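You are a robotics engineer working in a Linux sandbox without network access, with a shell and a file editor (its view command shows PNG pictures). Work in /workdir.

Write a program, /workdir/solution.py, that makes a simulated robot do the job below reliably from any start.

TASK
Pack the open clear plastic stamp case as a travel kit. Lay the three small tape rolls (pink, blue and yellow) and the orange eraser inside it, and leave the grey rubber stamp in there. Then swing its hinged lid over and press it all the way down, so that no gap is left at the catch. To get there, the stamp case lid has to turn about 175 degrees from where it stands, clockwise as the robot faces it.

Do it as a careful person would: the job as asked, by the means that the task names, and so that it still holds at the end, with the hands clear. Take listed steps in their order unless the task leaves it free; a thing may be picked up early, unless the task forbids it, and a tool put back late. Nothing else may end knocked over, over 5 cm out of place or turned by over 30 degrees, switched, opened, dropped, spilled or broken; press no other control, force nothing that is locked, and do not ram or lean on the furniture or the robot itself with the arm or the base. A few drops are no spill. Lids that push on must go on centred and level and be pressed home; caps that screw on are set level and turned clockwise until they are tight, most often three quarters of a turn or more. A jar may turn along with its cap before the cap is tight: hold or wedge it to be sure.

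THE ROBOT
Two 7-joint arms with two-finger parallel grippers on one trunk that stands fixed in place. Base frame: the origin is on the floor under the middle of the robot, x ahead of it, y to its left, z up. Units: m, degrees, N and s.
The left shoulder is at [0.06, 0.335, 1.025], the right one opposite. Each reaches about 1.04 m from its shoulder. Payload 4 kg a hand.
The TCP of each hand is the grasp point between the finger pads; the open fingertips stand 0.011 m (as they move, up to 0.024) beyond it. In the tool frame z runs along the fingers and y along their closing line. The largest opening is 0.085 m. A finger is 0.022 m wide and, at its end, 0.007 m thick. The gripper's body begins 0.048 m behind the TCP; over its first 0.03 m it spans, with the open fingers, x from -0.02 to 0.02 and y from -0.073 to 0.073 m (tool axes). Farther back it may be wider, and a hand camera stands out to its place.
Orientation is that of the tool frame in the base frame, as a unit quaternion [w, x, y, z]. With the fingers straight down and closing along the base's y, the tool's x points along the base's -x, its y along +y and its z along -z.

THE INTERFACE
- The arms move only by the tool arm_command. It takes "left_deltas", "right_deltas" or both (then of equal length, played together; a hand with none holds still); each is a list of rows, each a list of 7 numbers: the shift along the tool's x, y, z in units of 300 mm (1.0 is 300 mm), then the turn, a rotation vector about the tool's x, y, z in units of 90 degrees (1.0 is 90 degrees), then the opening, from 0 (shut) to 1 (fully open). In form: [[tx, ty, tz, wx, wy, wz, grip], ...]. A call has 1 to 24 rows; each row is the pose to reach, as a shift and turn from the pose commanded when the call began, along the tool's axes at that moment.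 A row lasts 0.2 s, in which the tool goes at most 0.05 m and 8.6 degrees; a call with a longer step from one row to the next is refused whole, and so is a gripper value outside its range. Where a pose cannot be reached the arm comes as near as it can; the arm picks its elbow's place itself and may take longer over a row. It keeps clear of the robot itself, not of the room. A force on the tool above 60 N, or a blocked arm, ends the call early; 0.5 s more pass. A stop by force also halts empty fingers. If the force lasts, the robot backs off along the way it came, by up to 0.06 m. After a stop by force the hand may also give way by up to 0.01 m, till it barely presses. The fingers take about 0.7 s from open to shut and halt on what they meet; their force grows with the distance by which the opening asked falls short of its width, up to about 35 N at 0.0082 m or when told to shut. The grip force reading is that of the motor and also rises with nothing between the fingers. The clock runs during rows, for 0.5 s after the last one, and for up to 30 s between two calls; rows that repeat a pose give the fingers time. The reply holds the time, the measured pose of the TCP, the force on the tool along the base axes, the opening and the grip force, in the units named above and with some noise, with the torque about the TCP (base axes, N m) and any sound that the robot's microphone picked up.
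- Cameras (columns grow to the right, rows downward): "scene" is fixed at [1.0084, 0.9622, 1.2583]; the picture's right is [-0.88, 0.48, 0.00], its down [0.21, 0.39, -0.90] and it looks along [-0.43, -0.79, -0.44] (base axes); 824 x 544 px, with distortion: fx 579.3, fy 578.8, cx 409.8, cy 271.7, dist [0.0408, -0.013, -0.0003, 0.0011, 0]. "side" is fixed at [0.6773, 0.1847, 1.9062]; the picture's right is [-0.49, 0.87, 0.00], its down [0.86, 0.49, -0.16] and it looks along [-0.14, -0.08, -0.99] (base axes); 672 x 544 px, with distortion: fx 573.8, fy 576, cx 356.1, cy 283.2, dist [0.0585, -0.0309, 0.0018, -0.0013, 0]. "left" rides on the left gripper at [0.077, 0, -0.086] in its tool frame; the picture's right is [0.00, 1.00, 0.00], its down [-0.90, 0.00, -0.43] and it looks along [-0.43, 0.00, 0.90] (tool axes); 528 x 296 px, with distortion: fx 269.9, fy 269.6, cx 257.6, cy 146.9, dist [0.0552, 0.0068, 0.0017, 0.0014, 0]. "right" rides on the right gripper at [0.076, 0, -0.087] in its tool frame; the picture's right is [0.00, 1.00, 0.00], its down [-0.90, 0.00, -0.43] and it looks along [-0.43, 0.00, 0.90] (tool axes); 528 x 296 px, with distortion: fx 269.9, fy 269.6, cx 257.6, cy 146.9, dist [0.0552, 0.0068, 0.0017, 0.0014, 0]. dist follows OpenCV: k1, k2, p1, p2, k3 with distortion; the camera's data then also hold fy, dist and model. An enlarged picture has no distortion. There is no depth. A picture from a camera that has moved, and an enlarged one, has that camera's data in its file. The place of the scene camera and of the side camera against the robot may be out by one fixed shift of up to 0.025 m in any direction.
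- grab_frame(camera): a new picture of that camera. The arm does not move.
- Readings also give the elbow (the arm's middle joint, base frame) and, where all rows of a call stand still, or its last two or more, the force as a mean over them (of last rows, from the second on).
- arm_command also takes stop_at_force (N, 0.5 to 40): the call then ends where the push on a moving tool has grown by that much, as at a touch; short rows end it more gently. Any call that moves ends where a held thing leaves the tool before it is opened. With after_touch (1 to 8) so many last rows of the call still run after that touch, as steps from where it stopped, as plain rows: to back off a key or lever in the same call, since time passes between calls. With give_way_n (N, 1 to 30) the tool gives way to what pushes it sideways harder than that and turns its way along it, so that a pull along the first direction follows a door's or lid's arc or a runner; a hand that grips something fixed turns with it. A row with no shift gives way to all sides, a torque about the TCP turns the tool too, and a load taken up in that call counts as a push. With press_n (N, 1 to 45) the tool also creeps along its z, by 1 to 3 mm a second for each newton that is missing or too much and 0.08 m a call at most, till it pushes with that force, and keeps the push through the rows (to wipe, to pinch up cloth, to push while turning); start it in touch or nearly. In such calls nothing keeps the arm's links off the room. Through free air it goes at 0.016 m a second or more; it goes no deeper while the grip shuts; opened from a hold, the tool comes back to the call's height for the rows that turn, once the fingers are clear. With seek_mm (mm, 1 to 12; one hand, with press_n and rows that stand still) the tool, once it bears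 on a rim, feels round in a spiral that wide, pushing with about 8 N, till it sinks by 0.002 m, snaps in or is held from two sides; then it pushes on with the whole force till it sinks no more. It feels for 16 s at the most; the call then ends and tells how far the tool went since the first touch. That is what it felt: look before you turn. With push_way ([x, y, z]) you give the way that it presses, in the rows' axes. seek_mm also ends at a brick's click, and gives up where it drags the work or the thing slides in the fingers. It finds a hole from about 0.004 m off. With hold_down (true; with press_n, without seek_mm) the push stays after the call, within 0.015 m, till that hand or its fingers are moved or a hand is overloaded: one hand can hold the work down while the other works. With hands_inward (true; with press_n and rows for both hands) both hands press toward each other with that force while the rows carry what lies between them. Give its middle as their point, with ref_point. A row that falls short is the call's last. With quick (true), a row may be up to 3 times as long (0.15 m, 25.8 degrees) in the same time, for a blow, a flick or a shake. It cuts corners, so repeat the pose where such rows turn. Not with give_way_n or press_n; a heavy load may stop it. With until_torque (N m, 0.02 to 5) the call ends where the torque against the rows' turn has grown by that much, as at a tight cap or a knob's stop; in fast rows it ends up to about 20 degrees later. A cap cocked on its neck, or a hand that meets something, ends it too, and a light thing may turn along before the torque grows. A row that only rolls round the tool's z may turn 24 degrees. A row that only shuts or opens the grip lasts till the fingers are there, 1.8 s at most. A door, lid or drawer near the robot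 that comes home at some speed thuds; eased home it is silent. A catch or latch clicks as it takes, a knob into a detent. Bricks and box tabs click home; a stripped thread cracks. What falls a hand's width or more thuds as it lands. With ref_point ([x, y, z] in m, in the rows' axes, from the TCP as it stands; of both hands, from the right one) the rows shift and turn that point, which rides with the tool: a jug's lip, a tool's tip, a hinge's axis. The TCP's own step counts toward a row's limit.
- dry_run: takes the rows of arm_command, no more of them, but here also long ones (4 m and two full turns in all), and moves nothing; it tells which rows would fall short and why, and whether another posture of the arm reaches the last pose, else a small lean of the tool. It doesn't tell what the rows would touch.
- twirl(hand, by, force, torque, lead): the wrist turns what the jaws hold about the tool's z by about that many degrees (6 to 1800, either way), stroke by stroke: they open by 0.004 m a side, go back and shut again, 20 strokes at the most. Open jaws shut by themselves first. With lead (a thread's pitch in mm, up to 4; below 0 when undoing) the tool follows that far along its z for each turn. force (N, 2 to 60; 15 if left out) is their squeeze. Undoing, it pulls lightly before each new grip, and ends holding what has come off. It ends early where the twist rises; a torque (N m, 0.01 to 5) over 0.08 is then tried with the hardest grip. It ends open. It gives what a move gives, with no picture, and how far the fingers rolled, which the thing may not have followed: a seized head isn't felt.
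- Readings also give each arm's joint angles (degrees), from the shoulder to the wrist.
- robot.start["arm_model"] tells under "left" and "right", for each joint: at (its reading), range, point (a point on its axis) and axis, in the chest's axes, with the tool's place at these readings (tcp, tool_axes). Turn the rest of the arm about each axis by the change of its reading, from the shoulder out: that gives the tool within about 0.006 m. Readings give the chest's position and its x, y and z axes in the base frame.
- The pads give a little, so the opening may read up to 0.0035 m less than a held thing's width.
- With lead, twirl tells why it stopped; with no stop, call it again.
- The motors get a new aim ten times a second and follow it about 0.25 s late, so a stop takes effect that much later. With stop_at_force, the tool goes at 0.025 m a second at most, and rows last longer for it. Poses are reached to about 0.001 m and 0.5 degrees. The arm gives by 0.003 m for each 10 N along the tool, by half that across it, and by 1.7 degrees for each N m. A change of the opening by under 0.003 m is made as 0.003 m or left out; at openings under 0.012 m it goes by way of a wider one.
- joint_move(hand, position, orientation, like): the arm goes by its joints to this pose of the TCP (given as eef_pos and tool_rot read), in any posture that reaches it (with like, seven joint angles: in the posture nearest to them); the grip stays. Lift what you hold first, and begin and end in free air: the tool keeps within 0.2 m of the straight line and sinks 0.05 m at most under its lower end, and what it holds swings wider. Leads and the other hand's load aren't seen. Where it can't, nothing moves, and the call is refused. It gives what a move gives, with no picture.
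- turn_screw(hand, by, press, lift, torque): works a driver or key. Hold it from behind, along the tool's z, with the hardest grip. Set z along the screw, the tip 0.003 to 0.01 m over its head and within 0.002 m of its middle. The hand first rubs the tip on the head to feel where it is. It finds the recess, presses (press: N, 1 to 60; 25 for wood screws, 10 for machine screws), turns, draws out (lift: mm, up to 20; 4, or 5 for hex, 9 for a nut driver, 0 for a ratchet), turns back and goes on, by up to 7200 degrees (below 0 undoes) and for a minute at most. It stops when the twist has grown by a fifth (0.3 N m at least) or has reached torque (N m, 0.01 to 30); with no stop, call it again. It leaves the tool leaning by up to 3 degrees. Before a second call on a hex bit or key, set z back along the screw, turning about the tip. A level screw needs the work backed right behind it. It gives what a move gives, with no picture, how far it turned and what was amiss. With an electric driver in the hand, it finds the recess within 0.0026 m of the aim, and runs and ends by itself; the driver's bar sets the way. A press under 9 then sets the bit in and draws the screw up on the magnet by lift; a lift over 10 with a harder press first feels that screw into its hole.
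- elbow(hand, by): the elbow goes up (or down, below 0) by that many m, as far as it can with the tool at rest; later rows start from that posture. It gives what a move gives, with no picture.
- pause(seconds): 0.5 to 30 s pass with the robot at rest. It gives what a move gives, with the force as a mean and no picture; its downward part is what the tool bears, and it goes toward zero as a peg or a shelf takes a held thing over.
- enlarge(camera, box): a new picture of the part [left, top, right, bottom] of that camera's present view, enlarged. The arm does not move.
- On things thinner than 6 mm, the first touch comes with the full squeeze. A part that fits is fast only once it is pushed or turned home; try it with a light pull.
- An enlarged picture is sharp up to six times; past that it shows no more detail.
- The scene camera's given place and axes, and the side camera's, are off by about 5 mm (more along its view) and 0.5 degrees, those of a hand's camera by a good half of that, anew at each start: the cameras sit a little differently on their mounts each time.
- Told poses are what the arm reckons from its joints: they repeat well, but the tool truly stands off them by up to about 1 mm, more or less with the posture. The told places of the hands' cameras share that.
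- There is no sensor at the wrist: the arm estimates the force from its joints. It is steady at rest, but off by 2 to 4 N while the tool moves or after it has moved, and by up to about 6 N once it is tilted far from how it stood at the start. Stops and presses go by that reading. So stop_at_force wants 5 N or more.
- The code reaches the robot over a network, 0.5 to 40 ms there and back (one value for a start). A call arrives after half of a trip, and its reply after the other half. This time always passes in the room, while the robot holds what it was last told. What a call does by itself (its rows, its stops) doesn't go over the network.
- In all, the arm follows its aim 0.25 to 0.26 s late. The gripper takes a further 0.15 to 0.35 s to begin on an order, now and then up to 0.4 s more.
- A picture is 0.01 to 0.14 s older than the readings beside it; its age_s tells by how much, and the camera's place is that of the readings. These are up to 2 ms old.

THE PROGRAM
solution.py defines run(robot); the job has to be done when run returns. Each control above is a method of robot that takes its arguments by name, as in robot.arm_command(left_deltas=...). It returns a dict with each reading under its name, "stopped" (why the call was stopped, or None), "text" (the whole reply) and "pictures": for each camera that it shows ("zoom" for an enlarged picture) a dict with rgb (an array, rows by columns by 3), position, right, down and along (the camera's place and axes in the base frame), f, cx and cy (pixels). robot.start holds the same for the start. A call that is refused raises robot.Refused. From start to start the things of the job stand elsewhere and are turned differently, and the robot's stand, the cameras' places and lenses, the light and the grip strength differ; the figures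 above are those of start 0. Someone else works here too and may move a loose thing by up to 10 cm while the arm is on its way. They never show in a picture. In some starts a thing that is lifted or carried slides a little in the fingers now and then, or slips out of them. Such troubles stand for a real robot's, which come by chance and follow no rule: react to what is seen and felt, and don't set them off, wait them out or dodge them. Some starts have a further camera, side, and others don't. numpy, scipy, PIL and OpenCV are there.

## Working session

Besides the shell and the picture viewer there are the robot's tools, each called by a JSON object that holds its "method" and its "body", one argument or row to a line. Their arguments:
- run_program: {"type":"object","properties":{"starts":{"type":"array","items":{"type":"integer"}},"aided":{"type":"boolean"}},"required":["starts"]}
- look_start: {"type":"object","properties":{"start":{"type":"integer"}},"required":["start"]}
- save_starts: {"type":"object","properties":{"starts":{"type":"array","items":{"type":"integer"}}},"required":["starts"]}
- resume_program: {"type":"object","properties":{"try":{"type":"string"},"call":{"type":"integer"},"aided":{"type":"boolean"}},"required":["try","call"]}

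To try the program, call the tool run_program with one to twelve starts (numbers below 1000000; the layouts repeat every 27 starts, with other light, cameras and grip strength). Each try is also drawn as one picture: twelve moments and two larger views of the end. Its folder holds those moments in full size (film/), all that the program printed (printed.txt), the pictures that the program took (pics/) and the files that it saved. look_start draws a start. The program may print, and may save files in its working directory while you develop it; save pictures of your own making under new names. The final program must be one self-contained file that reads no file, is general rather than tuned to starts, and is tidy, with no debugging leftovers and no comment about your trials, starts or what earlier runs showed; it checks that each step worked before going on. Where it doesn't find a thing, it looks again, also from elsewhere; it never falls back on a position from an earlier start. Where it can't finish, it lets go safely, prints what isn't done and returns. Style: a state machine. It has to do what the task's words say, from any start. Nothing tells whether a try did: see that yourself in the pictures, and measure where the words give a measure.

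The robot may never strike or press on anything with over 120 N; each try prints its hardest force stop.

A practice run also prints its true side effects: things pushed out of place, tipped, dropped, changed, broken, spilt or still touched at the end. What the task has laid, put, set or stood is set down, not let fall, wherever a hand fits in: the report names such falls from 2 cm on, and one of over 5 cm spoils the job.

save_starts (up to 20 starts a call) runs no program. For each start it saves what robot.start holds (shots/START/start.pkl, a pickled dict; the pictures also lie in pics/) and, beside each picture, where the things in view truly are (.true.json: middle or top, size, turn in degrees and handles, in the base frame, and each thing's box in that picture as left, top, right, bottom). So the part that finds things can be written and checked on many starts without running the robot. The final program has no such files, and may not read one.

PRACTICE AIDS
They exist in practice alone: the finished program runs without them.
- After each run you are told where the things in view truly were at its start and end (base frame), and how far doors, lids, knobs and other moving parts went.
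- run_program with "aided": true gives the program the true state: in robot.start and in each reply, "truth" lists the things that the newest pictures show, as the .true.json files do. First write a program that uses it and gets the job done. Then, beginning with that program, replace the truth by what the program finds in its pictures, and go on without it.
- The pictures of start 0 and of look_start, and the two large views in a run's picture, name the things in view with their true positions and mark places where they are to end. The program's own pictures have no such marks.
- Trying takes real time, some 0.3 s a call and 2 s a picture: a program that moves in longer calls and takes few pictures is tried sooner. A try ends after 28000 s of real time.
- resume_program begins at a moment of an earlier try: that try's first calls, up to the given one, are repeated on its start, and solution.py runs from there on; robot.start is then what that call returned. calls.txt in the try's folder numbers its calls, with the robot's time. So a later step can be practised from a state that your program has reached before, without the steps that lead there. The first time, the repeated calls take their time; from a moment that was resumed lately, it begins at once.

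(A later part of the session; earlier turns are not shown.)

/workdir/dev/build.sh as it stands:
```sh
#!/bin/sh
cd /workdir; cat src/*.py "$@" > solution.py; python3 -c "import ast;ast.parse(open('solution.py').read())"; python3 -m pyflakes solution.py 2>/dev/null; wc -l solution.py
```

{"method": "run_program", "body": {
  "starts": [540017,540004,540020,540009,540007,540025],
  "aided": true
}}

```text
start 540017: the program ran to its end; ended at 210 s after 122 calls; force stops 0; side effects: none; picture: runs/026_start540017/film.png
truly, at the start (base frame, m): washi tape roll middle [0.206, -0.646, 0.767], turned 172.0 degrees; stamp case top [0.495, -0.356, 0.764], turned 142.0 degrees; washi tape roll middle [0.58, -0.189, 0.767], turned -14.0 degrees; washi tape roll middle [0.11, -0.663, 0.767], turned 28.0 degrees; eraser middle [0.724, -0.219, 0.766], turned 45.0 degrees; stamp case lid middle [0.642, -0.47, 0.789], turned to 175.0 degrees (shut 0.0, open 175.0); cling stamp middle [0.575, -0.325, 0.765], turned 144.0 degrees; pen cap middle [0.401, -0.775, 0.769], turned -175.0 degrees
truly, at the end (base frame, m): washi tape roll middle [0.485, -0.29, 0.771], turned -149.0 degrees; stamp case top [0.5, -0.35, 0.764], turned 145.0 degrees; washi tape roll middle [0.439, -0.355, 0.771], turned -34.0 degrees; washi tape roll middle [0.536, -0.354, 0.771], turned 99.0 degrees; eraser middle [0.512, -0.416, 0.77], turned 33.0 degrees; stamp case lid middle [0.499, -0.35, 0.781], turned to -0.0 degrees (shut 0.0, open 175.0); stamp case middle [0.5, -0.35, 0.77], turned 145.0 degrees; cling stamp middle [0.578, -0.314, 0.765], turned 147.0 degrees
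truly, parts that move: stamp case lid turns from 0 (shut) to 175 (open) degrees: 175 at the start, -0 to 175 on the way, -0 at the end; journal front pages turns from 0 (shut) to 183 (open) degrees: 180.8 at the start, 180.8 to 180.8 on the way, 180.8 at the end; pink clip jaw turns from 0 (shut) to 34 (open) degrees: 11.9 at the start, 11.9 to 11.9 on the way, 11.9 at the end; written journal page turns from 0 (shut) to 181 (open) degrees: -0 at the start, -0 to -0 on the way, -0 at the end
Done: the case is packed and shut.

start 540004: the program ran to its end; ended at 211 s after 123 calls; force stops 0; side effects: none; picture: runs/026_start540004/film.png
truly, at the start (base frame, m): washi tape roll middle [0.61, -0.348, 0.767], turned 60.0 degrees; stamp case top [0.582, 0.026, 0.767], turned -173.0 degrees; washi tape roll middle [0.594, 0.174, 0.767], turned -171.0 degrees; washi tape roll middle [0.483, -0.264, 0.767], turned 154.0 degrees; eraser middle [0.453, 0.329, 0.766], turned 115.0 degrees; stamp case lid middle [0.766, 0.05, 0.792], turned to 175.0 degrees (shut 0.0, open 175.0); cling stamp middle [0.616, 0.105, 0.766], turned -171.0 degrees; stamp case middle [0.582, 0.026, 0.773], turned -173.0 degrees
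truly, at the end (base frame, m): washi tape roll middle [0.637, -0.02, 0.774], turned 80.0 degrees; stamp case top [0.582, 0.017, 0.766], turned -175.0 degrees; washi tape roll middle [0.533, 0.052, 0.772], turned -135.0 degrees; washi tape roll middle [0.537, -0.029, 0.772], turned 161.0 degrees; eraser middle [0.611, 0.033, 0.772], turned 162.0 degrees; stamp case lid middle [0.581, 0.017, 0.783], turned to -0.0 degrees (shut 0.0, open 175.0)
truly, parts that move: stamp case lid turns from 0 (shut) to 175 (open) degrees: 175 at the start, -0 to 175 on the way, -0 at the end; journal front pages turns from 0 (shut) to 183 (open) degrees: 180.8 at the start, 180.8 to 180.8 on the way, 180.8 at the end; pink clip jaw turns from 0 (shut) to 34 (open) degrees: 11.9 at the start, 11.9 to 11.9 on the way, 11.9 at the end; written journal page turns from 0 (shut) to 181 (open) degrees: -0 at the start, -0 to -0 on the way, -0 at the end; blue paint flip lid turns from 0 (shut) to 150 (open) degrees: -0 at the start, -0 to -0 on the way, -0 at the end; purple paint flip lid turns from 0 (shut) to 150 (open) degrees: -0 at the start, -0 to -0 on the way, -0 at the end
Done: the case is packed and shut.

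start 540020: the program ran to its end; ended at 249 s after 141 calls; force stops 0; side effects: none; picture: runs/026_start540020/film.png
truly, at the start (base frame, m): washi tape roll middle [0.746, -0.596, 0.767], turned 50.0 degrees; stamp case top [0.629, -0.258, 0.764], turned -123.0 degrees; washi tape roll middle [0.661, 0.178, 0.767], turned 52.0 degrees; washi tape roll middle [0.594, -0.517, 0.767], turned -28.0 degrees; eraser middle [0.748, 0.076, 0.767], turned 10.0 degrees; stamp case lid middle [0.73, -0.102, 0.789], turned to 175.0 degrees (shut 0.0, open 175.0); cling stamp middle [0.591, -0.181, 0.765], turned -122.0 degrees
truly, at the end (base frame, m): washi tape roll middle [0.643, -0.226, 0.771], turned 37.0 degrees; stamp case top [0.637, -0.261, 0.764], turned -124.0 degrees; washi tape roll middle [0.668, -0.318, 0.771], turned 12.0 degrees; washi tape roll middle [0.579, -0.278, 0.771], turned 8.0 degrees; eraser middle [0.705, -0.248, 0.77], turned -11.0 degrees; stamp case lid middle [0.636, -0.262, 0.781], turned to -0.0 degrees (shut 0.0, open 175.0)
truly, parts that move: stamp case lid turns from 0 (shut) to 175 (open) degrees: 175 at the start, -0 to 175 on the way, -0 at the end; journal front pages turns from 0 (shut) to 183 (open) degrees: 180.8 at the start, 180.8 to 180.8 on the way, 180.8 at the end; written journal page turns from 0 (shut) to 181 (open) degrees: -0 at the start, -0 to -0 on the way, -0 at the end; blank journal page turns from 0 (shut) to 181 (open) degrees: -0 at the start, -0 to -0 on the way, -0 at the end; pink clip jaw turns from 0 (shut) to 34 (open) degrees: 11.9 at the start, 11.9 to 11.9 on the way, 11.9 at the end
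PICK_UP: the blue roll has been moved
Done: the case is packed and shut.

start 540009: the program ran to its end; ended at 206 s after 121 calls; force stops 0; side effects: none; picture: runs/026_start540009/film.png
truly, at the start (base frame, m): washi tape roll middle [0.693, 0.021, 0.767], turned 141.0 degrees; stamp case top [0.7, 0.216, 0.764], turned 159.0 degrees; washi tape roll middle [0.712, 0.509, 0.767], turned 88.0 degrees; washi tape roll middle [0.799, -0.059, 0.767], turned 43.0 degrees; eraser middle [0.629, 0.621, 0.766], turned -90.0 degrees; stamp case lid middle [0.874, 0.151, 0.789], turned to 175.0 degrees (shut 0.0, open 175.0)
truly, at the end (base frame, m): washi tape roll middle [0.651, 0.205, 0.771], turned 143.0 degrees; stamp case top [0.706, 0.225, 0.764], turned 162.0 degrees; washi tape roll middle [0.741, 0.174, 0.771], turned 53.0 degrees; washi tape roll middle [0.677, 0.28, 0.771], turned 53.0 degrees; eraser middle [0.698, 0.197, 0.77], turned -109.0 degrees; stamp case lid middle [0.705, 0.226, 0.781], turned to -0.0 degrees (shut 0.0, open 175.0)
truly, parts that move: stamp case lid turns from 0 (shut) to 175 (open) degrees: 175 at the start, -0 to 175 on the way, -0 at the end; journal front pages turns from 0 (shut) to 183 (open) degrees: 180.8 at the start, 180.8 to 180.8 on the way, 180.8 at the end; pink clip jaw turns from 0 (shut) to 34 (open) degrees: 11.9 at the start, 11.9 to 11.9 on the way, 11.9 at the end; written journal page turns from 0 (shut) to 181 (open) degrees: -0 at the start, -0 to -0 on the way, -0 at the end; blue paint flip lid turns from 0 (shut) to 150 (open) degrees: -0 at the start, -0 to -0 on the way, -0 at the end
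Done: the case is packed and shut.

start 540007: the program ran to its end; ended at 220 s after 127 calls; force stops 0; side effects: none; picture: runs/026_start540007/film.png
truly, at the start (base frame, m): washi tape roll middle [0.845, -0.499, 0.767], turned 24.0 degrees; stamp case top [0.763, -0.118, 0.764], turned 91.0 degrees; washi tape roll middle [0.71, 0.221, 0.767], turned 27.0 degrees; washi tape roll middle [0.68, -0.468, 0.767], turned 140.0 degrees; eraser middle [0.795, 0.079, 0.766], turned -21.0 degrees; stamp case lid middle [0.766, -0.304, 0.789], turned to 175.0 degrees (shut 0.0, open 175.0)
truly, at the end (base frame, m): washi tape roll middle [0.705, -0.073, 0.771], turned 38.0 degrees; stamp case top [0.772, -0.116, 0.764], turned 92.0 degrees; washi tape roll middle [0.785, -0.148, 0.771], turned 19.0 degrees; washi tape roll middle [0.715, -0.153, 0.771], turned 146.0 degrees; eraser middle [0.813, -0.068, 0.77], turned -20.0 degrees; stamp case lid middle [0.772, -0.116, 0.781], turned to -0.0 degrees (shut 0.0, open 175.0)
truly, parts that move: stamp case lid turns from 0 (shut) to 175 (open) degrees: 175 at the start, -0 to 175 on the way, -0 at the end; journal front pages turns from 0 (shut) to 183 (open) degrees: 180.8 at the start, 180.8 to 180.8 on the way, 180.8 at the end; written journal page turns from 0 (shut) to 181 (open) degrees: -0 at the start, -0 to -0 on the way, -0 at the end
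Done: the case is packed and shut.

start 540025: the program ran to its end; ended at 278 s after 160 calls; force stops 0; side effects: none; picture: runs/026_start540025/film.png
truly, at the start (base frame, m): washi tape roll middle [0.62, -0.092, 0.767], turned -118.0 degrees; stamp case top [0.725, 0.237, 0.766], turned -69.0 degrees; washi tape roll middle [0.612, 0.48, 0.767], turned 72.0 degrees; washi tape roll middle [0.746, -0.114, 0.767], turned 83.0 degrees; eraser middle [0.703, 0.607, 0.766], turned -140.0 degrees; stamp case lid middle [0.659, 0.411, 0.787], turned to 175.0 degrees (shut 0.0, open 175.0)
truly, at the end (base frame, m): washi tape roll middle [0.798, 0.221, 0.774], turned -71.0 degrees; stamp case top [0.732, 0.237, 0.766], turned -71.0 degrees; washi tape roll middle [0.703, 0.18, 0.773], turned 120.0 degrees; washi tape roll middle [0.71, 0.259, 0.773], turned 128.0 degrees; eraser middle [0.765, 0.295, 0.772], turned -139.0 degrees; stamp case lid middle [0.732, 0.236, 0.783], turned to -0.0 degrees (shut 0.0, open 175.0)
truly, parts that move: stamp case lid turns from 0 (shut) to 175 (open) degrees: 175 at the start, -0 to 175 on the way, -0 at the end; journal front pages turns from 0 (shut) to 183 (open) degrees: 180.8 at the start, 180.8 to 180.8 on the way, 180.8 at the end; pink clip jaw turns from 0 (shut) to 34 (open) degrees: 11.9 at the start, 11.9 to 11.9 on the way, 11.9 at the end; written journal page turns from 0 (shut) to 181 (open) degrees: -0 at the start, -0 to -0 on the way, -0 at the end
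Done: the case is packed and shut.
```

```bash
cd /workdir && tail -qn1 runs/026_*/log.txt | sort | uniq -c; dev/build.sh && md5sum solution.py dev/final_v1.py && tail -4 solution.py
```

```text
      6 cameras ['scene', 'right', 'left']
1708 solution.py
ab018938eda2687996e3492dc0d2dc5a  solution.py
ab018938eda2687996e3492dc0d2dc5a  dev/final_v1.py


def run(robot):
    Job(robot).run()
```

{"method": "run_program", "body": {
  "starts": [810001,810002,810003,810005,810007,810010,810013,810016,810018,810023]
}}

```text
start 810001: the program ran to its end; ended at 283 s after 161 calls; force stops 0; side effects: none; picture: runs/027_start810001/film.png
truly, at the start (base frame, m): washi tape roll middle [0.726, -0.239, 0.767], turned 120.0 degrees; stamp case top [0.706, 0.003, 0.764], turned -162.0 degrees; washi tape roll middle [0.626, 0.399, 0.767], turned -33.0 degrees; washi tape roll middle [0.76, -0.441, 0.767], turned -15.0 degrees; eraser middle [0.618, 0.235, 0.766], turned -91.0 degrees; stamp case lid middle [0.883, 0.059, 0.789], turned to 175.0 degrees (shut 0.0, open 175.0)
truly, at the end (base frame, m): washi tape roll middle [0.676, -0.059, 0.771], turned 122.0 degrees; stamp case top [0.706, -0.011, 0.764], turned -164.0 degrees; washi tape roll middle [0.765, -0.045, 0.771], turned -66.0 degrees; washi tape roll middle [0.713, 0.01, 0.771], turned 20.0 degrees; eraser middle [0.645, 0.023, 0.77], turned -74.0 degrees; stamp case lid middle [0.705, -0.011, 0.781], turned to -0.0 degrees (shut 0.0, open 175.0)
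truly, parts that move: stamp case lid turns from 0 (shut) to 175 (open) degrees: 175 at the start, -0 to 175 on the way, -0 at the end; journal front pages turns from 0 (shut) to 183 (open) degrees: 180.8 at the start, 180.8 to 180.8 on the way, 180.8 at the end; written journal page turns from 0 (shut) to 181 (open) degrees: -0 at the start, -0 to -0 on the way, -0 at the end; blank journal page turns from 0 (shut) to 181 (open) degrees: -0 at the start, -0 to -0 on the way, -0 at the end; pink clip jaw turns from 0 (shut) to 34 (open) degrees: 11.9 at the start, 11.9 to 11.9 on the way, 11.9 at the end; blue paint flip lid turns from 0 (shut) to 150 (open) degrees: -0 at the start, -0 to -0 on the way, -0 at the end
PICK_UP: the fingers did not get hold of the eraser
CARRY: the blue roll slipped out of the fingers
Done: the case is packed and shut.

start 810002: the program ran to its end; ended at 220 s after 124 calls; force stops 0; side effects: none; picture: runs/027_start810002/film.png
truly, at the start (base frame, m): washi tape roll middle [0.691, -0.288, 0.767], turned 41.0 degrees; stamp case top [0.668, 0.096, 0.764], turned -176.0 degrees; washi tape roll middle [0.68, 0.391, 0.767], turned 0.0 degrees; washi tape roll middle [0.707, -0.139, 0.767], turned 177.0 degrees; eraser middle [0.588, 0.298, 0.766], turned -157.0 degrees; stamp case lid middle [0.853, 0.11, 0.789], turned to 175.0 degrees (shut 0.0, open 175.0); cling stamp middle [0.706, 0.173, 0.765], turned -174.0 degrees; stamp case middle [0.668, 0.096, 0.77], turned -176.0 degrees
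truly, at the end (base frame, m): washi tape roll middle [0.711, 0.124, 0.771], turned 97.0 degrees; stamp case top [0.67, 0.106, 0.764], turned -172.0 degrees; washi tape roll middle [0.724, 0.072, 0.771], turned -18.0 degrees; washi tape roll middle [0.63, 0.058, 0.771], turned -174.0 degrees; eraser middle [0.624, 0.154, 0.77], turned -172.0 degrees; stamp case lid middle [0.669, 0.105, 0.781], turned to -0.0 degrees (shut 0.0, open 175.0)
truly, parts that move: stamp case lid turns from 0 (shut) to 175 (open) degrees: 175 at the start, -0 to 175 on the way, -0 at the end; journal front pages turns from 0 (shut) to 183 (open) degrees: 180.8 at the start, 180.8 to 180.8 on the way, 180.8 at the end; pink clip jaw turns from 0 (shut) to 34 (open) degrees: 11.9 at the start, 11.9 to 11.9 on the way, 11.9 at the end; written journal page turns from 0 (shut) to 181 (open) degrees: -0 at the start, -0 to -0 on the way, -0 at the end
Done: the case is packed and shut.

start 810003: the program ran to its end; ended at 240 s after 140 calls; force stops 0; side effects: none; picture: runs/027_start810003/film.png
truly, at the start (base frame, m): washi tape roll middle [0.663, -0.155, 0.767], turned -114.0 degrees; stamp case top [0.699, 0.139, 0.764], turned 7.0 degrees; washi tape roll middle [0.649, 0.447, 0.767], turned 91.0 degrees; washi tape roll middle [0.706, -0.408, 0.767], turned 41.0 degrees; eraser middle [0.778, 0.458, 0.766], turned 14.0 degrees; stamp case lid middle [0.515, 0.117, 0.789], turned to 175.0 degrees (shut 0.0, open 175.0)
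truly, at the end (base frame, m): washi tape roll middle [0.753, 0.111, 0.771], turned -103.0 degrees; stamp case top [0.7, 0.147, 0.764], turned 6.0 degrees; washi tape roll middle [0.649, 0.183, 0.771], turned 66.0 degrees; washi tape roll middle [0.671, 0.128, 0.771], turned 109.0 degrees; eraser middle [0.734, 0.207, 0.77], turned 6.0 degrees; stamp case lid middle [0.7, 0.147, 0.781], turned to -0.0 degrees (shut 0.0, open 175.0)
truly, parts that move: stamp case lid turns from 0 (shut) to 175 (open) degrees: 175 at the start, -0 to 175 on the way, -0 at the end; journal front pages turns from 0 (shut) to 183 (open) degrees: 180.8 at the start, 180.8 to 180.8 on the way, 180.8 at the end; pink clip jaw turns from 0 (shut) to 34 (open) degrees: 11.9 at the start, 11.9 to 11.9 on the way, 11.9 at the end; written journal page turns from 0 (shut) to 181 (open) degrees: -0 at the start, -0 to -0 on the way, -0 at the end
PICK_UP: the pink roll is no longer there
Done: the case is packed and shut.

start 810005: the program ran to its end; ended at 212 s after 125 calls; force stops 0; side effects: none; picture: runs/027_start810005/film.png
truly, at the start (base frame, m): washi tape roll middle [0.801, -0.229, 0.767], turned -125.0 degrees; stamp case top [0.698, -0.049, 0.764], turned 1.0 degrees; washi tape roll middle [0.61, 0.334, 0.767], turned 87.0 degrees; washi tape roll middle [0.666, -0.421, 0.767], turned -158.0 degrees; eraser middle [0.735, 0.388, 0.766], turned -40.0 degrees; stamp case lid middle [0.513, -0.053, 0.789], turned to 175.0 degrees (shut 0.0, open 175.0)
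truly, at the end (base frame, m): washi tape roll middle [0.75, -0.092, 0.771], turned -118.0 degrees; stamp case top [0.7, -0.055, 0.764], turned 2.0 degrees; washi tape roll middle [0.652, -0.015, 0.771], turned 83.0 degrees; washi tape roll middle [0.744, -0.016, 0.771], turned -135.0 degrees; eraser middle [0.679, -0.071, 0.77], turned -20.0 degrees; stamp case lid middle [0.701, -0.055, 0.781], turned to -0.0 degrees (shut 0.0, open 175.0)
truly, parts that move: stamp case lid turns from 0 (shut) to 175 (open) degrees: 175 at the start, -0 to 175 on the way, -0 at the end; journal front pages turns from 0 (shut) to 183 (open) degrees: 180.8 at the start, 180.8 to 180.8 on the way, 180.8 at the end; written journal page turns from 0 (shut) to 181 (open) degrees: -0 at the start, -0 to -0 on the way, -0 at the end
Done: the case is packed and shut.

start 810007: the program ran to its end; ended at 250 s after 138 calls; force stops 0; side effects: none; picture: runs/027_start810007/film.png
truly, at the start (base frame, m): washi tape roll middle [0.845, -0.499, 0.767], turned 24.0 degrees; stamp case top [0.763, -0.118, 0.764], turned 91.0 degrees; washi tape roll middle [0.71, 0.221, 0.767], turned 27.0 degrees; washi tape roll middle [0.68, -0.468, 0.767], turned 140.0 degrees; eraser middle [0.795, 0.079, 0.766], turned -21.0 degrees; stamp case lid middle [0.766, -0.304, 0.789], turned to 175.0 degrees (shut 0.0, open 175.0)
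truly, at the end (base frame, m): washi tape roll middle [0.704, -0.077, 0.771], turned 38.0 degrees; stamp case top [0.771, -0.117, 0.764], turned 92.0 degrees; washi tape roll middle [0.817, -0.072, 0.771], turned 29.0 degrees; washi tape roll middle [0.715, -0.149, 0.771], turned 168.0 degrees; eraser middle [0.779, -0.162, 0.77], turned -43.0 degrees; stamp case lid middle [0.771, -0.116, 0.781], turned to -0.0 degrees (shut 0.0, open 175.0)
truly, parts that move: stamp case lid turns from 0 (shut) to 175 (open) degrees: 175 at the start, -0 to 175 on the way, -0 at the end; journal front pages turns from 0 (shut) to 183 (open) degrees: 180.8 at the start, 180.8 to 180.8 on the way, 180.8 at the end; written journal page turns from 0 (shut) to 181 (open) degrees: -0 at the start, -0 to -0 on the way, -0 at the end; blank journal page turns from 0 (shut) to 181 (open) degrees: -0 at the start, -0 to -0 on the way, -0 at the end; pink clip jaw turns from 0 (shut) to 34 (open) degrees: 11.9 at the start, 11.9 to 11.9 on the way, 11.9 at the end; heat tool switch slides from 0 (shut) to 12 (open) mm: 0 at the start, 0 to 0 on the way, 0 at the end
PICK_UP: the eraser is no longer there
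Done: the case is packed and shut.

start 810010: the program ran to its end; ended at 222 s after 123 calls; force stops 0; side effects: none; picture: runs/027_start810010/film.png
truly, at the start (base frame, m): washi tape roll middle [0.612, -0.351, 0.767], turned 55.0 degrees; stamp case top [0.696, -0.048, 0.764], turned 69.0 degrees; washi tape roll middle [0.669, 0.279, 0.767], turned -109.0 degrees; washi tape roll middle [0.642, -0.529, 0.767], turned -41.0 degrees; eraser middle [0.655, 0.163, 0.766], turned 125.0 degrees; stamp case lid middle [0.631, -0.222, 0.789], turned to 175.0 degrees (shut 0.0, open 175.0); stamp case middle [0.696, -0.048, 0.77], turned 69.0 degrees
truly, at the end (base frame, m): washi tape roll middle [0.648, -0.083, 0.771], turned 49.0 degrees; stamp case top [0.7, -0.048, 0.764], turned 71.0 degrees; washi tape roll middle [0.709, -0.083, 0.771], turned -126.0 degrees; washi tape roll middle [0.659, -0.003, 0.771], turned -18.0 degrees; eraser middle [0.761, -0.029, 0.77], turned 161.0 degrees; stamp case lid middle [0.701, -0.048, 0.781], turned to -0.0 degrees (shut 0.0, open 175.0)
truly, parts that move: stamp case lid turns from 0 (shut) to 175 (open) degrees: 175 at the start, -0 to 175 on the way, -0 at the end; journal front pages turns from 0 (shut) to 183 (open) degrees: 180.8 at the start, 180.8 to 180.8 on the way, 180.8 at the end; written journal page turns from 0 (shut) to 181 (open) degrees: -0 at the start, -0 to -0 on the way, -0 at the end; blank journal page turns from 0 (shut) to 181 (open) degrees: -0 at the start, -0 to -0 on the way, -0 at the end; pink clip jaw turns from 0 (shut) to 34 (open) degrees: 11.9 at the start, 11.9 to 11.9 on the way, 11.9 at the end
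Done: the case is packed and shut.

start 810013: the program ran to its end; ended at 227 s after 129 calls; force stops 0; side effects: none; picture: runs/027_start810013/film.png
truly, at the start (base frame, m): washi tape roll middle [0.839, -0.113, 0.767], turned -169.0 degrees; stamp case top [0.737, 0.105, 0.764], turned -47.0 degrees; washi tape roll middle [0.697, 0.505, 0.767], turned 32.0 degrees; washi tape roll middle [0.786, -0.318, 0.767], turned 159.0 degrees; eraser middle [0.693, 0.336, 0.766], turned 20.0 degrees; stamp case lid middle [0.612, 0.241, 0.789], turned to 175.0 degrees (shut 0.0, open 175.0); cling stamp middle [0.655, 0.087, 0.765], turned -46.0 degrees
truly, at the end (base frame, m): washi tape roll middle [0.812, 0.116, 0.771], turned -162.0 degrees; stamp case top [0.739, 0.112, 0.764], turned -49.0 degrees; washi tape roll middle [0.741, 0.046, 0.771], turned 10.0 degrees; washi tape roll middle [0.716, 0.118, 0.771], turned -174.0 degrees; eraser middle [0.742, 0.176, 0.77], turned 18.0 degrees; stamp case lid middle [0.739, 0.112, 0.781], turned to -0.0 degrees (shut 0.0, open 175.0)
truly, parts that move: stamp case lid turns from 0 (shut) to 175 (open) degrees: 175 at the start, -0 to 175 on the way, -0 at the end; journal front pages turns from 0 (shut) to 183 (open) degrees: 180.8 at the start, 180.8 to 180.8 on the way, 180.8 at the end; pink clip jaw turns from 0 (shut) to 34 (open) degrees: 11.9 at the start, 11.9 to 11.9 on the way, 11.9 at the end; written journal page turns from 0 (shut) to 181 (open) degrees: -0 at the start, -0 to -0 on the way, -0 at the end; blank journal page turns from 0 (shut) to 181 (open) degrees: -0 at the start, -0 to -0 on the way, -0 at the end
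Done: the case is packed and shut.

start 810016: the program ran to its end; ended at 214 s after 125 calls; force stops 0; side effects: none; picture: runs/027_start810016/film.png
truly, at the start (base frame, m): washi tape roll middle [0.711, -0.364, 0.767], turned -155.0 degrees; stamp case top [0.714, -0.125, 0.764], turned 0.0 degrees; washi tape roll middle [0.725, 0.287, 0.767], turned -75.0 degrees; washi tape roll middle [0.628, -0.316, 0.767], turned 97.0 degrees; eraser middle [0.746, 0.376, 0.766], turned -166.0 degrees; stamp case lid middle [0.529, -0.124, 0.789], turned to 175.0 degrees (shut 0.0, open 175.0)
truly, at the end (base frame, m): washi tape roll middle [0.763, -0.157, 0.771], turned -131.0 degrees; stamp case top [0.717, -0.118, 0.764], turned -1.0 degrees; washi tape roll middle [0.77, -0.076, 0.771], turned -97.0 degrees; washi tape roll middle [0.67, -0.075, 0.771], turned 103.0 degrees; eraser middle [0.704, -0.13, 0.77], turned 156.0 degrees; stamp case lid middle [0.718, -0.118, 0.781], turned to -0.0 degrees (shut 0.0, open 175.0)
truly, parts that move: stamp case lid turns from 0 (shut) to 175 (open) degrees: 175 at the start, -0 to 175 on the way, -0 at the end; journal front pages turns from 0 (shut) to 183 (open) degrees: 180.8 at the start, 180.8 to 180.8 on the way, 180.8 at the end; written journal page turns from 0 (shut) to 181 (open) degrees: -0 at the start, -0 to -0 on the way, -0 at the end
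Done: the case is packed and shut.

start 810018: the program ran to its end; ended at 254 s after 143 calls; force stops 0; side effects: none; picture: runs/027_start810018/film.png
truly, at the start (base frame, m): washi tape roll middle [0.601, -0.374, 0.767], turned 129.0 degrees; stamp case top [0.646, -0.09, 0.764], turned -100.0 degrees; washi tape roll middle [0.59, 0.268, 0.767], turned -147.0 degrees; washi tape roll middle [0.715, -0.325, 0.767], turned 46.0 degrees; eraser middle [0.787, 0.36, 0.766], turned -134.0 degrees; stamp case lid middle [0.678, 0.093, 0.789], turned to 175.0 degrees (shut 0.0, open 175.0); cling stamp middle [0.581, -0.034, 0.765], turned -99.0 degrees; stamp case middle [0.646, -0.09, 0.77], turned -100.0 degrees
truly, at the end (base frame, m): washi tape roll middle [0.653, -0.048, 0.771], turned 130.0 degrees; stamp case top [0.66, -0.09, 0.764], turned -101.0 degrees; washi tape roll middle [0.606, -0.121, 0.771], turned -135.0 degrees; washi tape roll middle [0.709, -0.132, 0.771], turned 50.0 degrees; eraser middle [0.718, -0.053, 0.77], turned 169.0 degrees; stamp case lid middle [0.66, -0.091, 0.781], turned to -0.0 degrees (shut 0.0, open 175.0)
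truly, parts that move: stamp case lid turns from 0 (shut) to 175 (open) degrees: 175 at the start, -0 to 175 on the way, -0 at the end; journal front pages turns from 0 (shut) to 183 (open) degrees: 180.8 at the start, 180.8 to 180.8 on the way, 180.8 at the end; written journal page turns from 0 (shut) to 181 (open) degrees: -0 at the start, -0 to -0 on the way, -0 at the end; pink clip jaw turns from 0 (shut) to 34 (open) degrees: 11.9 at the start, 11.9 to 11.9 on the way, 11.9 at the end
PICK_UP: the blue roll has been moved
Done: the case is packed and shut.

start 810023: the program ran to its end; ended at 242 s after 142 calls; force stops 0; side effects: none; picture: runs/027_start810023/film.png
truly, at the start (base frame, m): washi tape roll middle [0.736, -0.223, 0.767], turned -165.0 degrees; stamp case top [0.69, 0.087, 0.766], turned -17.0 degrees; washi tape roll middle [0.724, 0.352, 0.767], turned -54.0 degrees; washi tape roll middle [0.66, -0.279, 0.767], turned -164.0 degrees; eraser middle [0.638, 0.445, 0.766], turned -41.0 degrees; stamp case lid middle [0.513, 0.142, 0.787], turned to 175.0 degrees (shut 0.0, open 175.0)
truly, at the end (base frame, m): washi tape roll middle [0.703, 0.095, 0.773], turned -153.0 degrees; stamp case top [0.692, 0.093, 0.766], turned -19.0 degrees; washi tape roll middle [0.658, 0.145, 0.773], turned -71.0 degrees; washi tape roll middle [0.65, 0.089, 0.773], turned -130.0 degrees; eraser middle [0.748, 0.131, 0.772], turned -19.0 degrees; stamp case lid middle [0.692, 0.093, 0.783], turned to -0.0 degrees (shut 0.0, open 175.0)
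truly, parts that move: stamp case lid turns from 0 (shut) to 175 (open) degrees: 175 at the start, -0 to 175 on the way, -0 at the end; journal front pages turns from 0 (shut) to 183 (open) degrees: 180.8 at the start, 180.8 to 180.8 on the way, 180.8 at the end; pink clip jaw turns from 0 (shut) to 34 (open) degrees: 11.9 at the start, 11.9 to 11.9 on the way, 11.9 at the end; written journal page turns from 0 (shut) to 181 (open) degrees: -0 at the start, -0 to -0 on the way, -0 at the end; blue paint flip lid turns from 0 (shut) to 150 (open) degrees: -0 at the start, -0 to -0 on the way, -0 at the end
CARRY: the pink roll slipped out of the fingers
Done: the case is packed and shut.
```

```bash
cd /workdir && R="runs/02[2345]_* runs/027_*"; for d in $R; do cat $d/printed.txt; done | sed 's/pink roll\|blue roll\|yellow roll\|eraser/X/; s/^[A-Z_]*: the/the/' | sort | uniq -c; for p in slipped "been moved\|no longer" "get hold"; do echo "$p: $(for d in $R; do grep -l "$p" $d/printed.txt; done | wc -l)"; done; md5sum solution.py; python3 - <<'E'
import glob,cv2,numpy as np
ims=[]
for d in sorted(glob.glob('/workdir/runs/027_*')):
    f=sorted(glob.glob(d+'/pics/*.png'))[-1]
    i=cv2.imread(f)[10:250,134:394].copy(); i=np.clip(i*1.4,0,255).astype(np.uint8); cv2.putText(i,d.split('start')[-1],(4,14),0,0.5,(0,255,0),1); ims.append(i)
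cv2.imwrite('/workdir/pics/m.png',np.vstack([np.hstack(ims[k:k+5]) for k in (0,5)]))
E
```

```text
     58 Done: the case is packed and shut.
     11 the X has been moved
      6 the X is no longer there
     11 the X slipped out of the fingers
      2 the fingers did not get hold of the X
slipped: 9
been moved\|no longer: 17
get hold: 2
ab018938eda2687996e3492dc0d2dc5a  solution.py
```

View /workdir/pics/m.png

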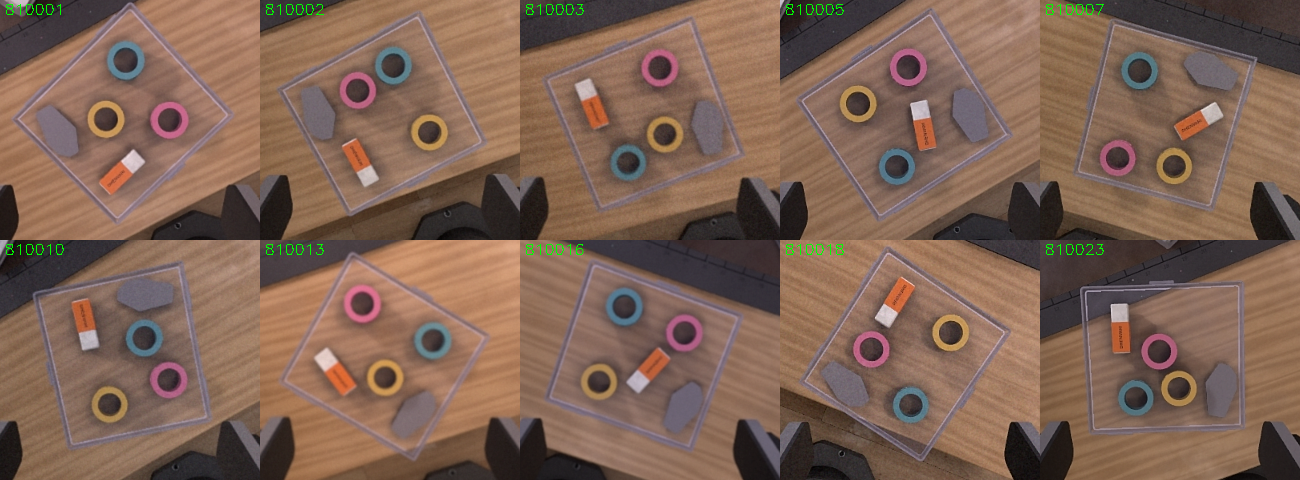

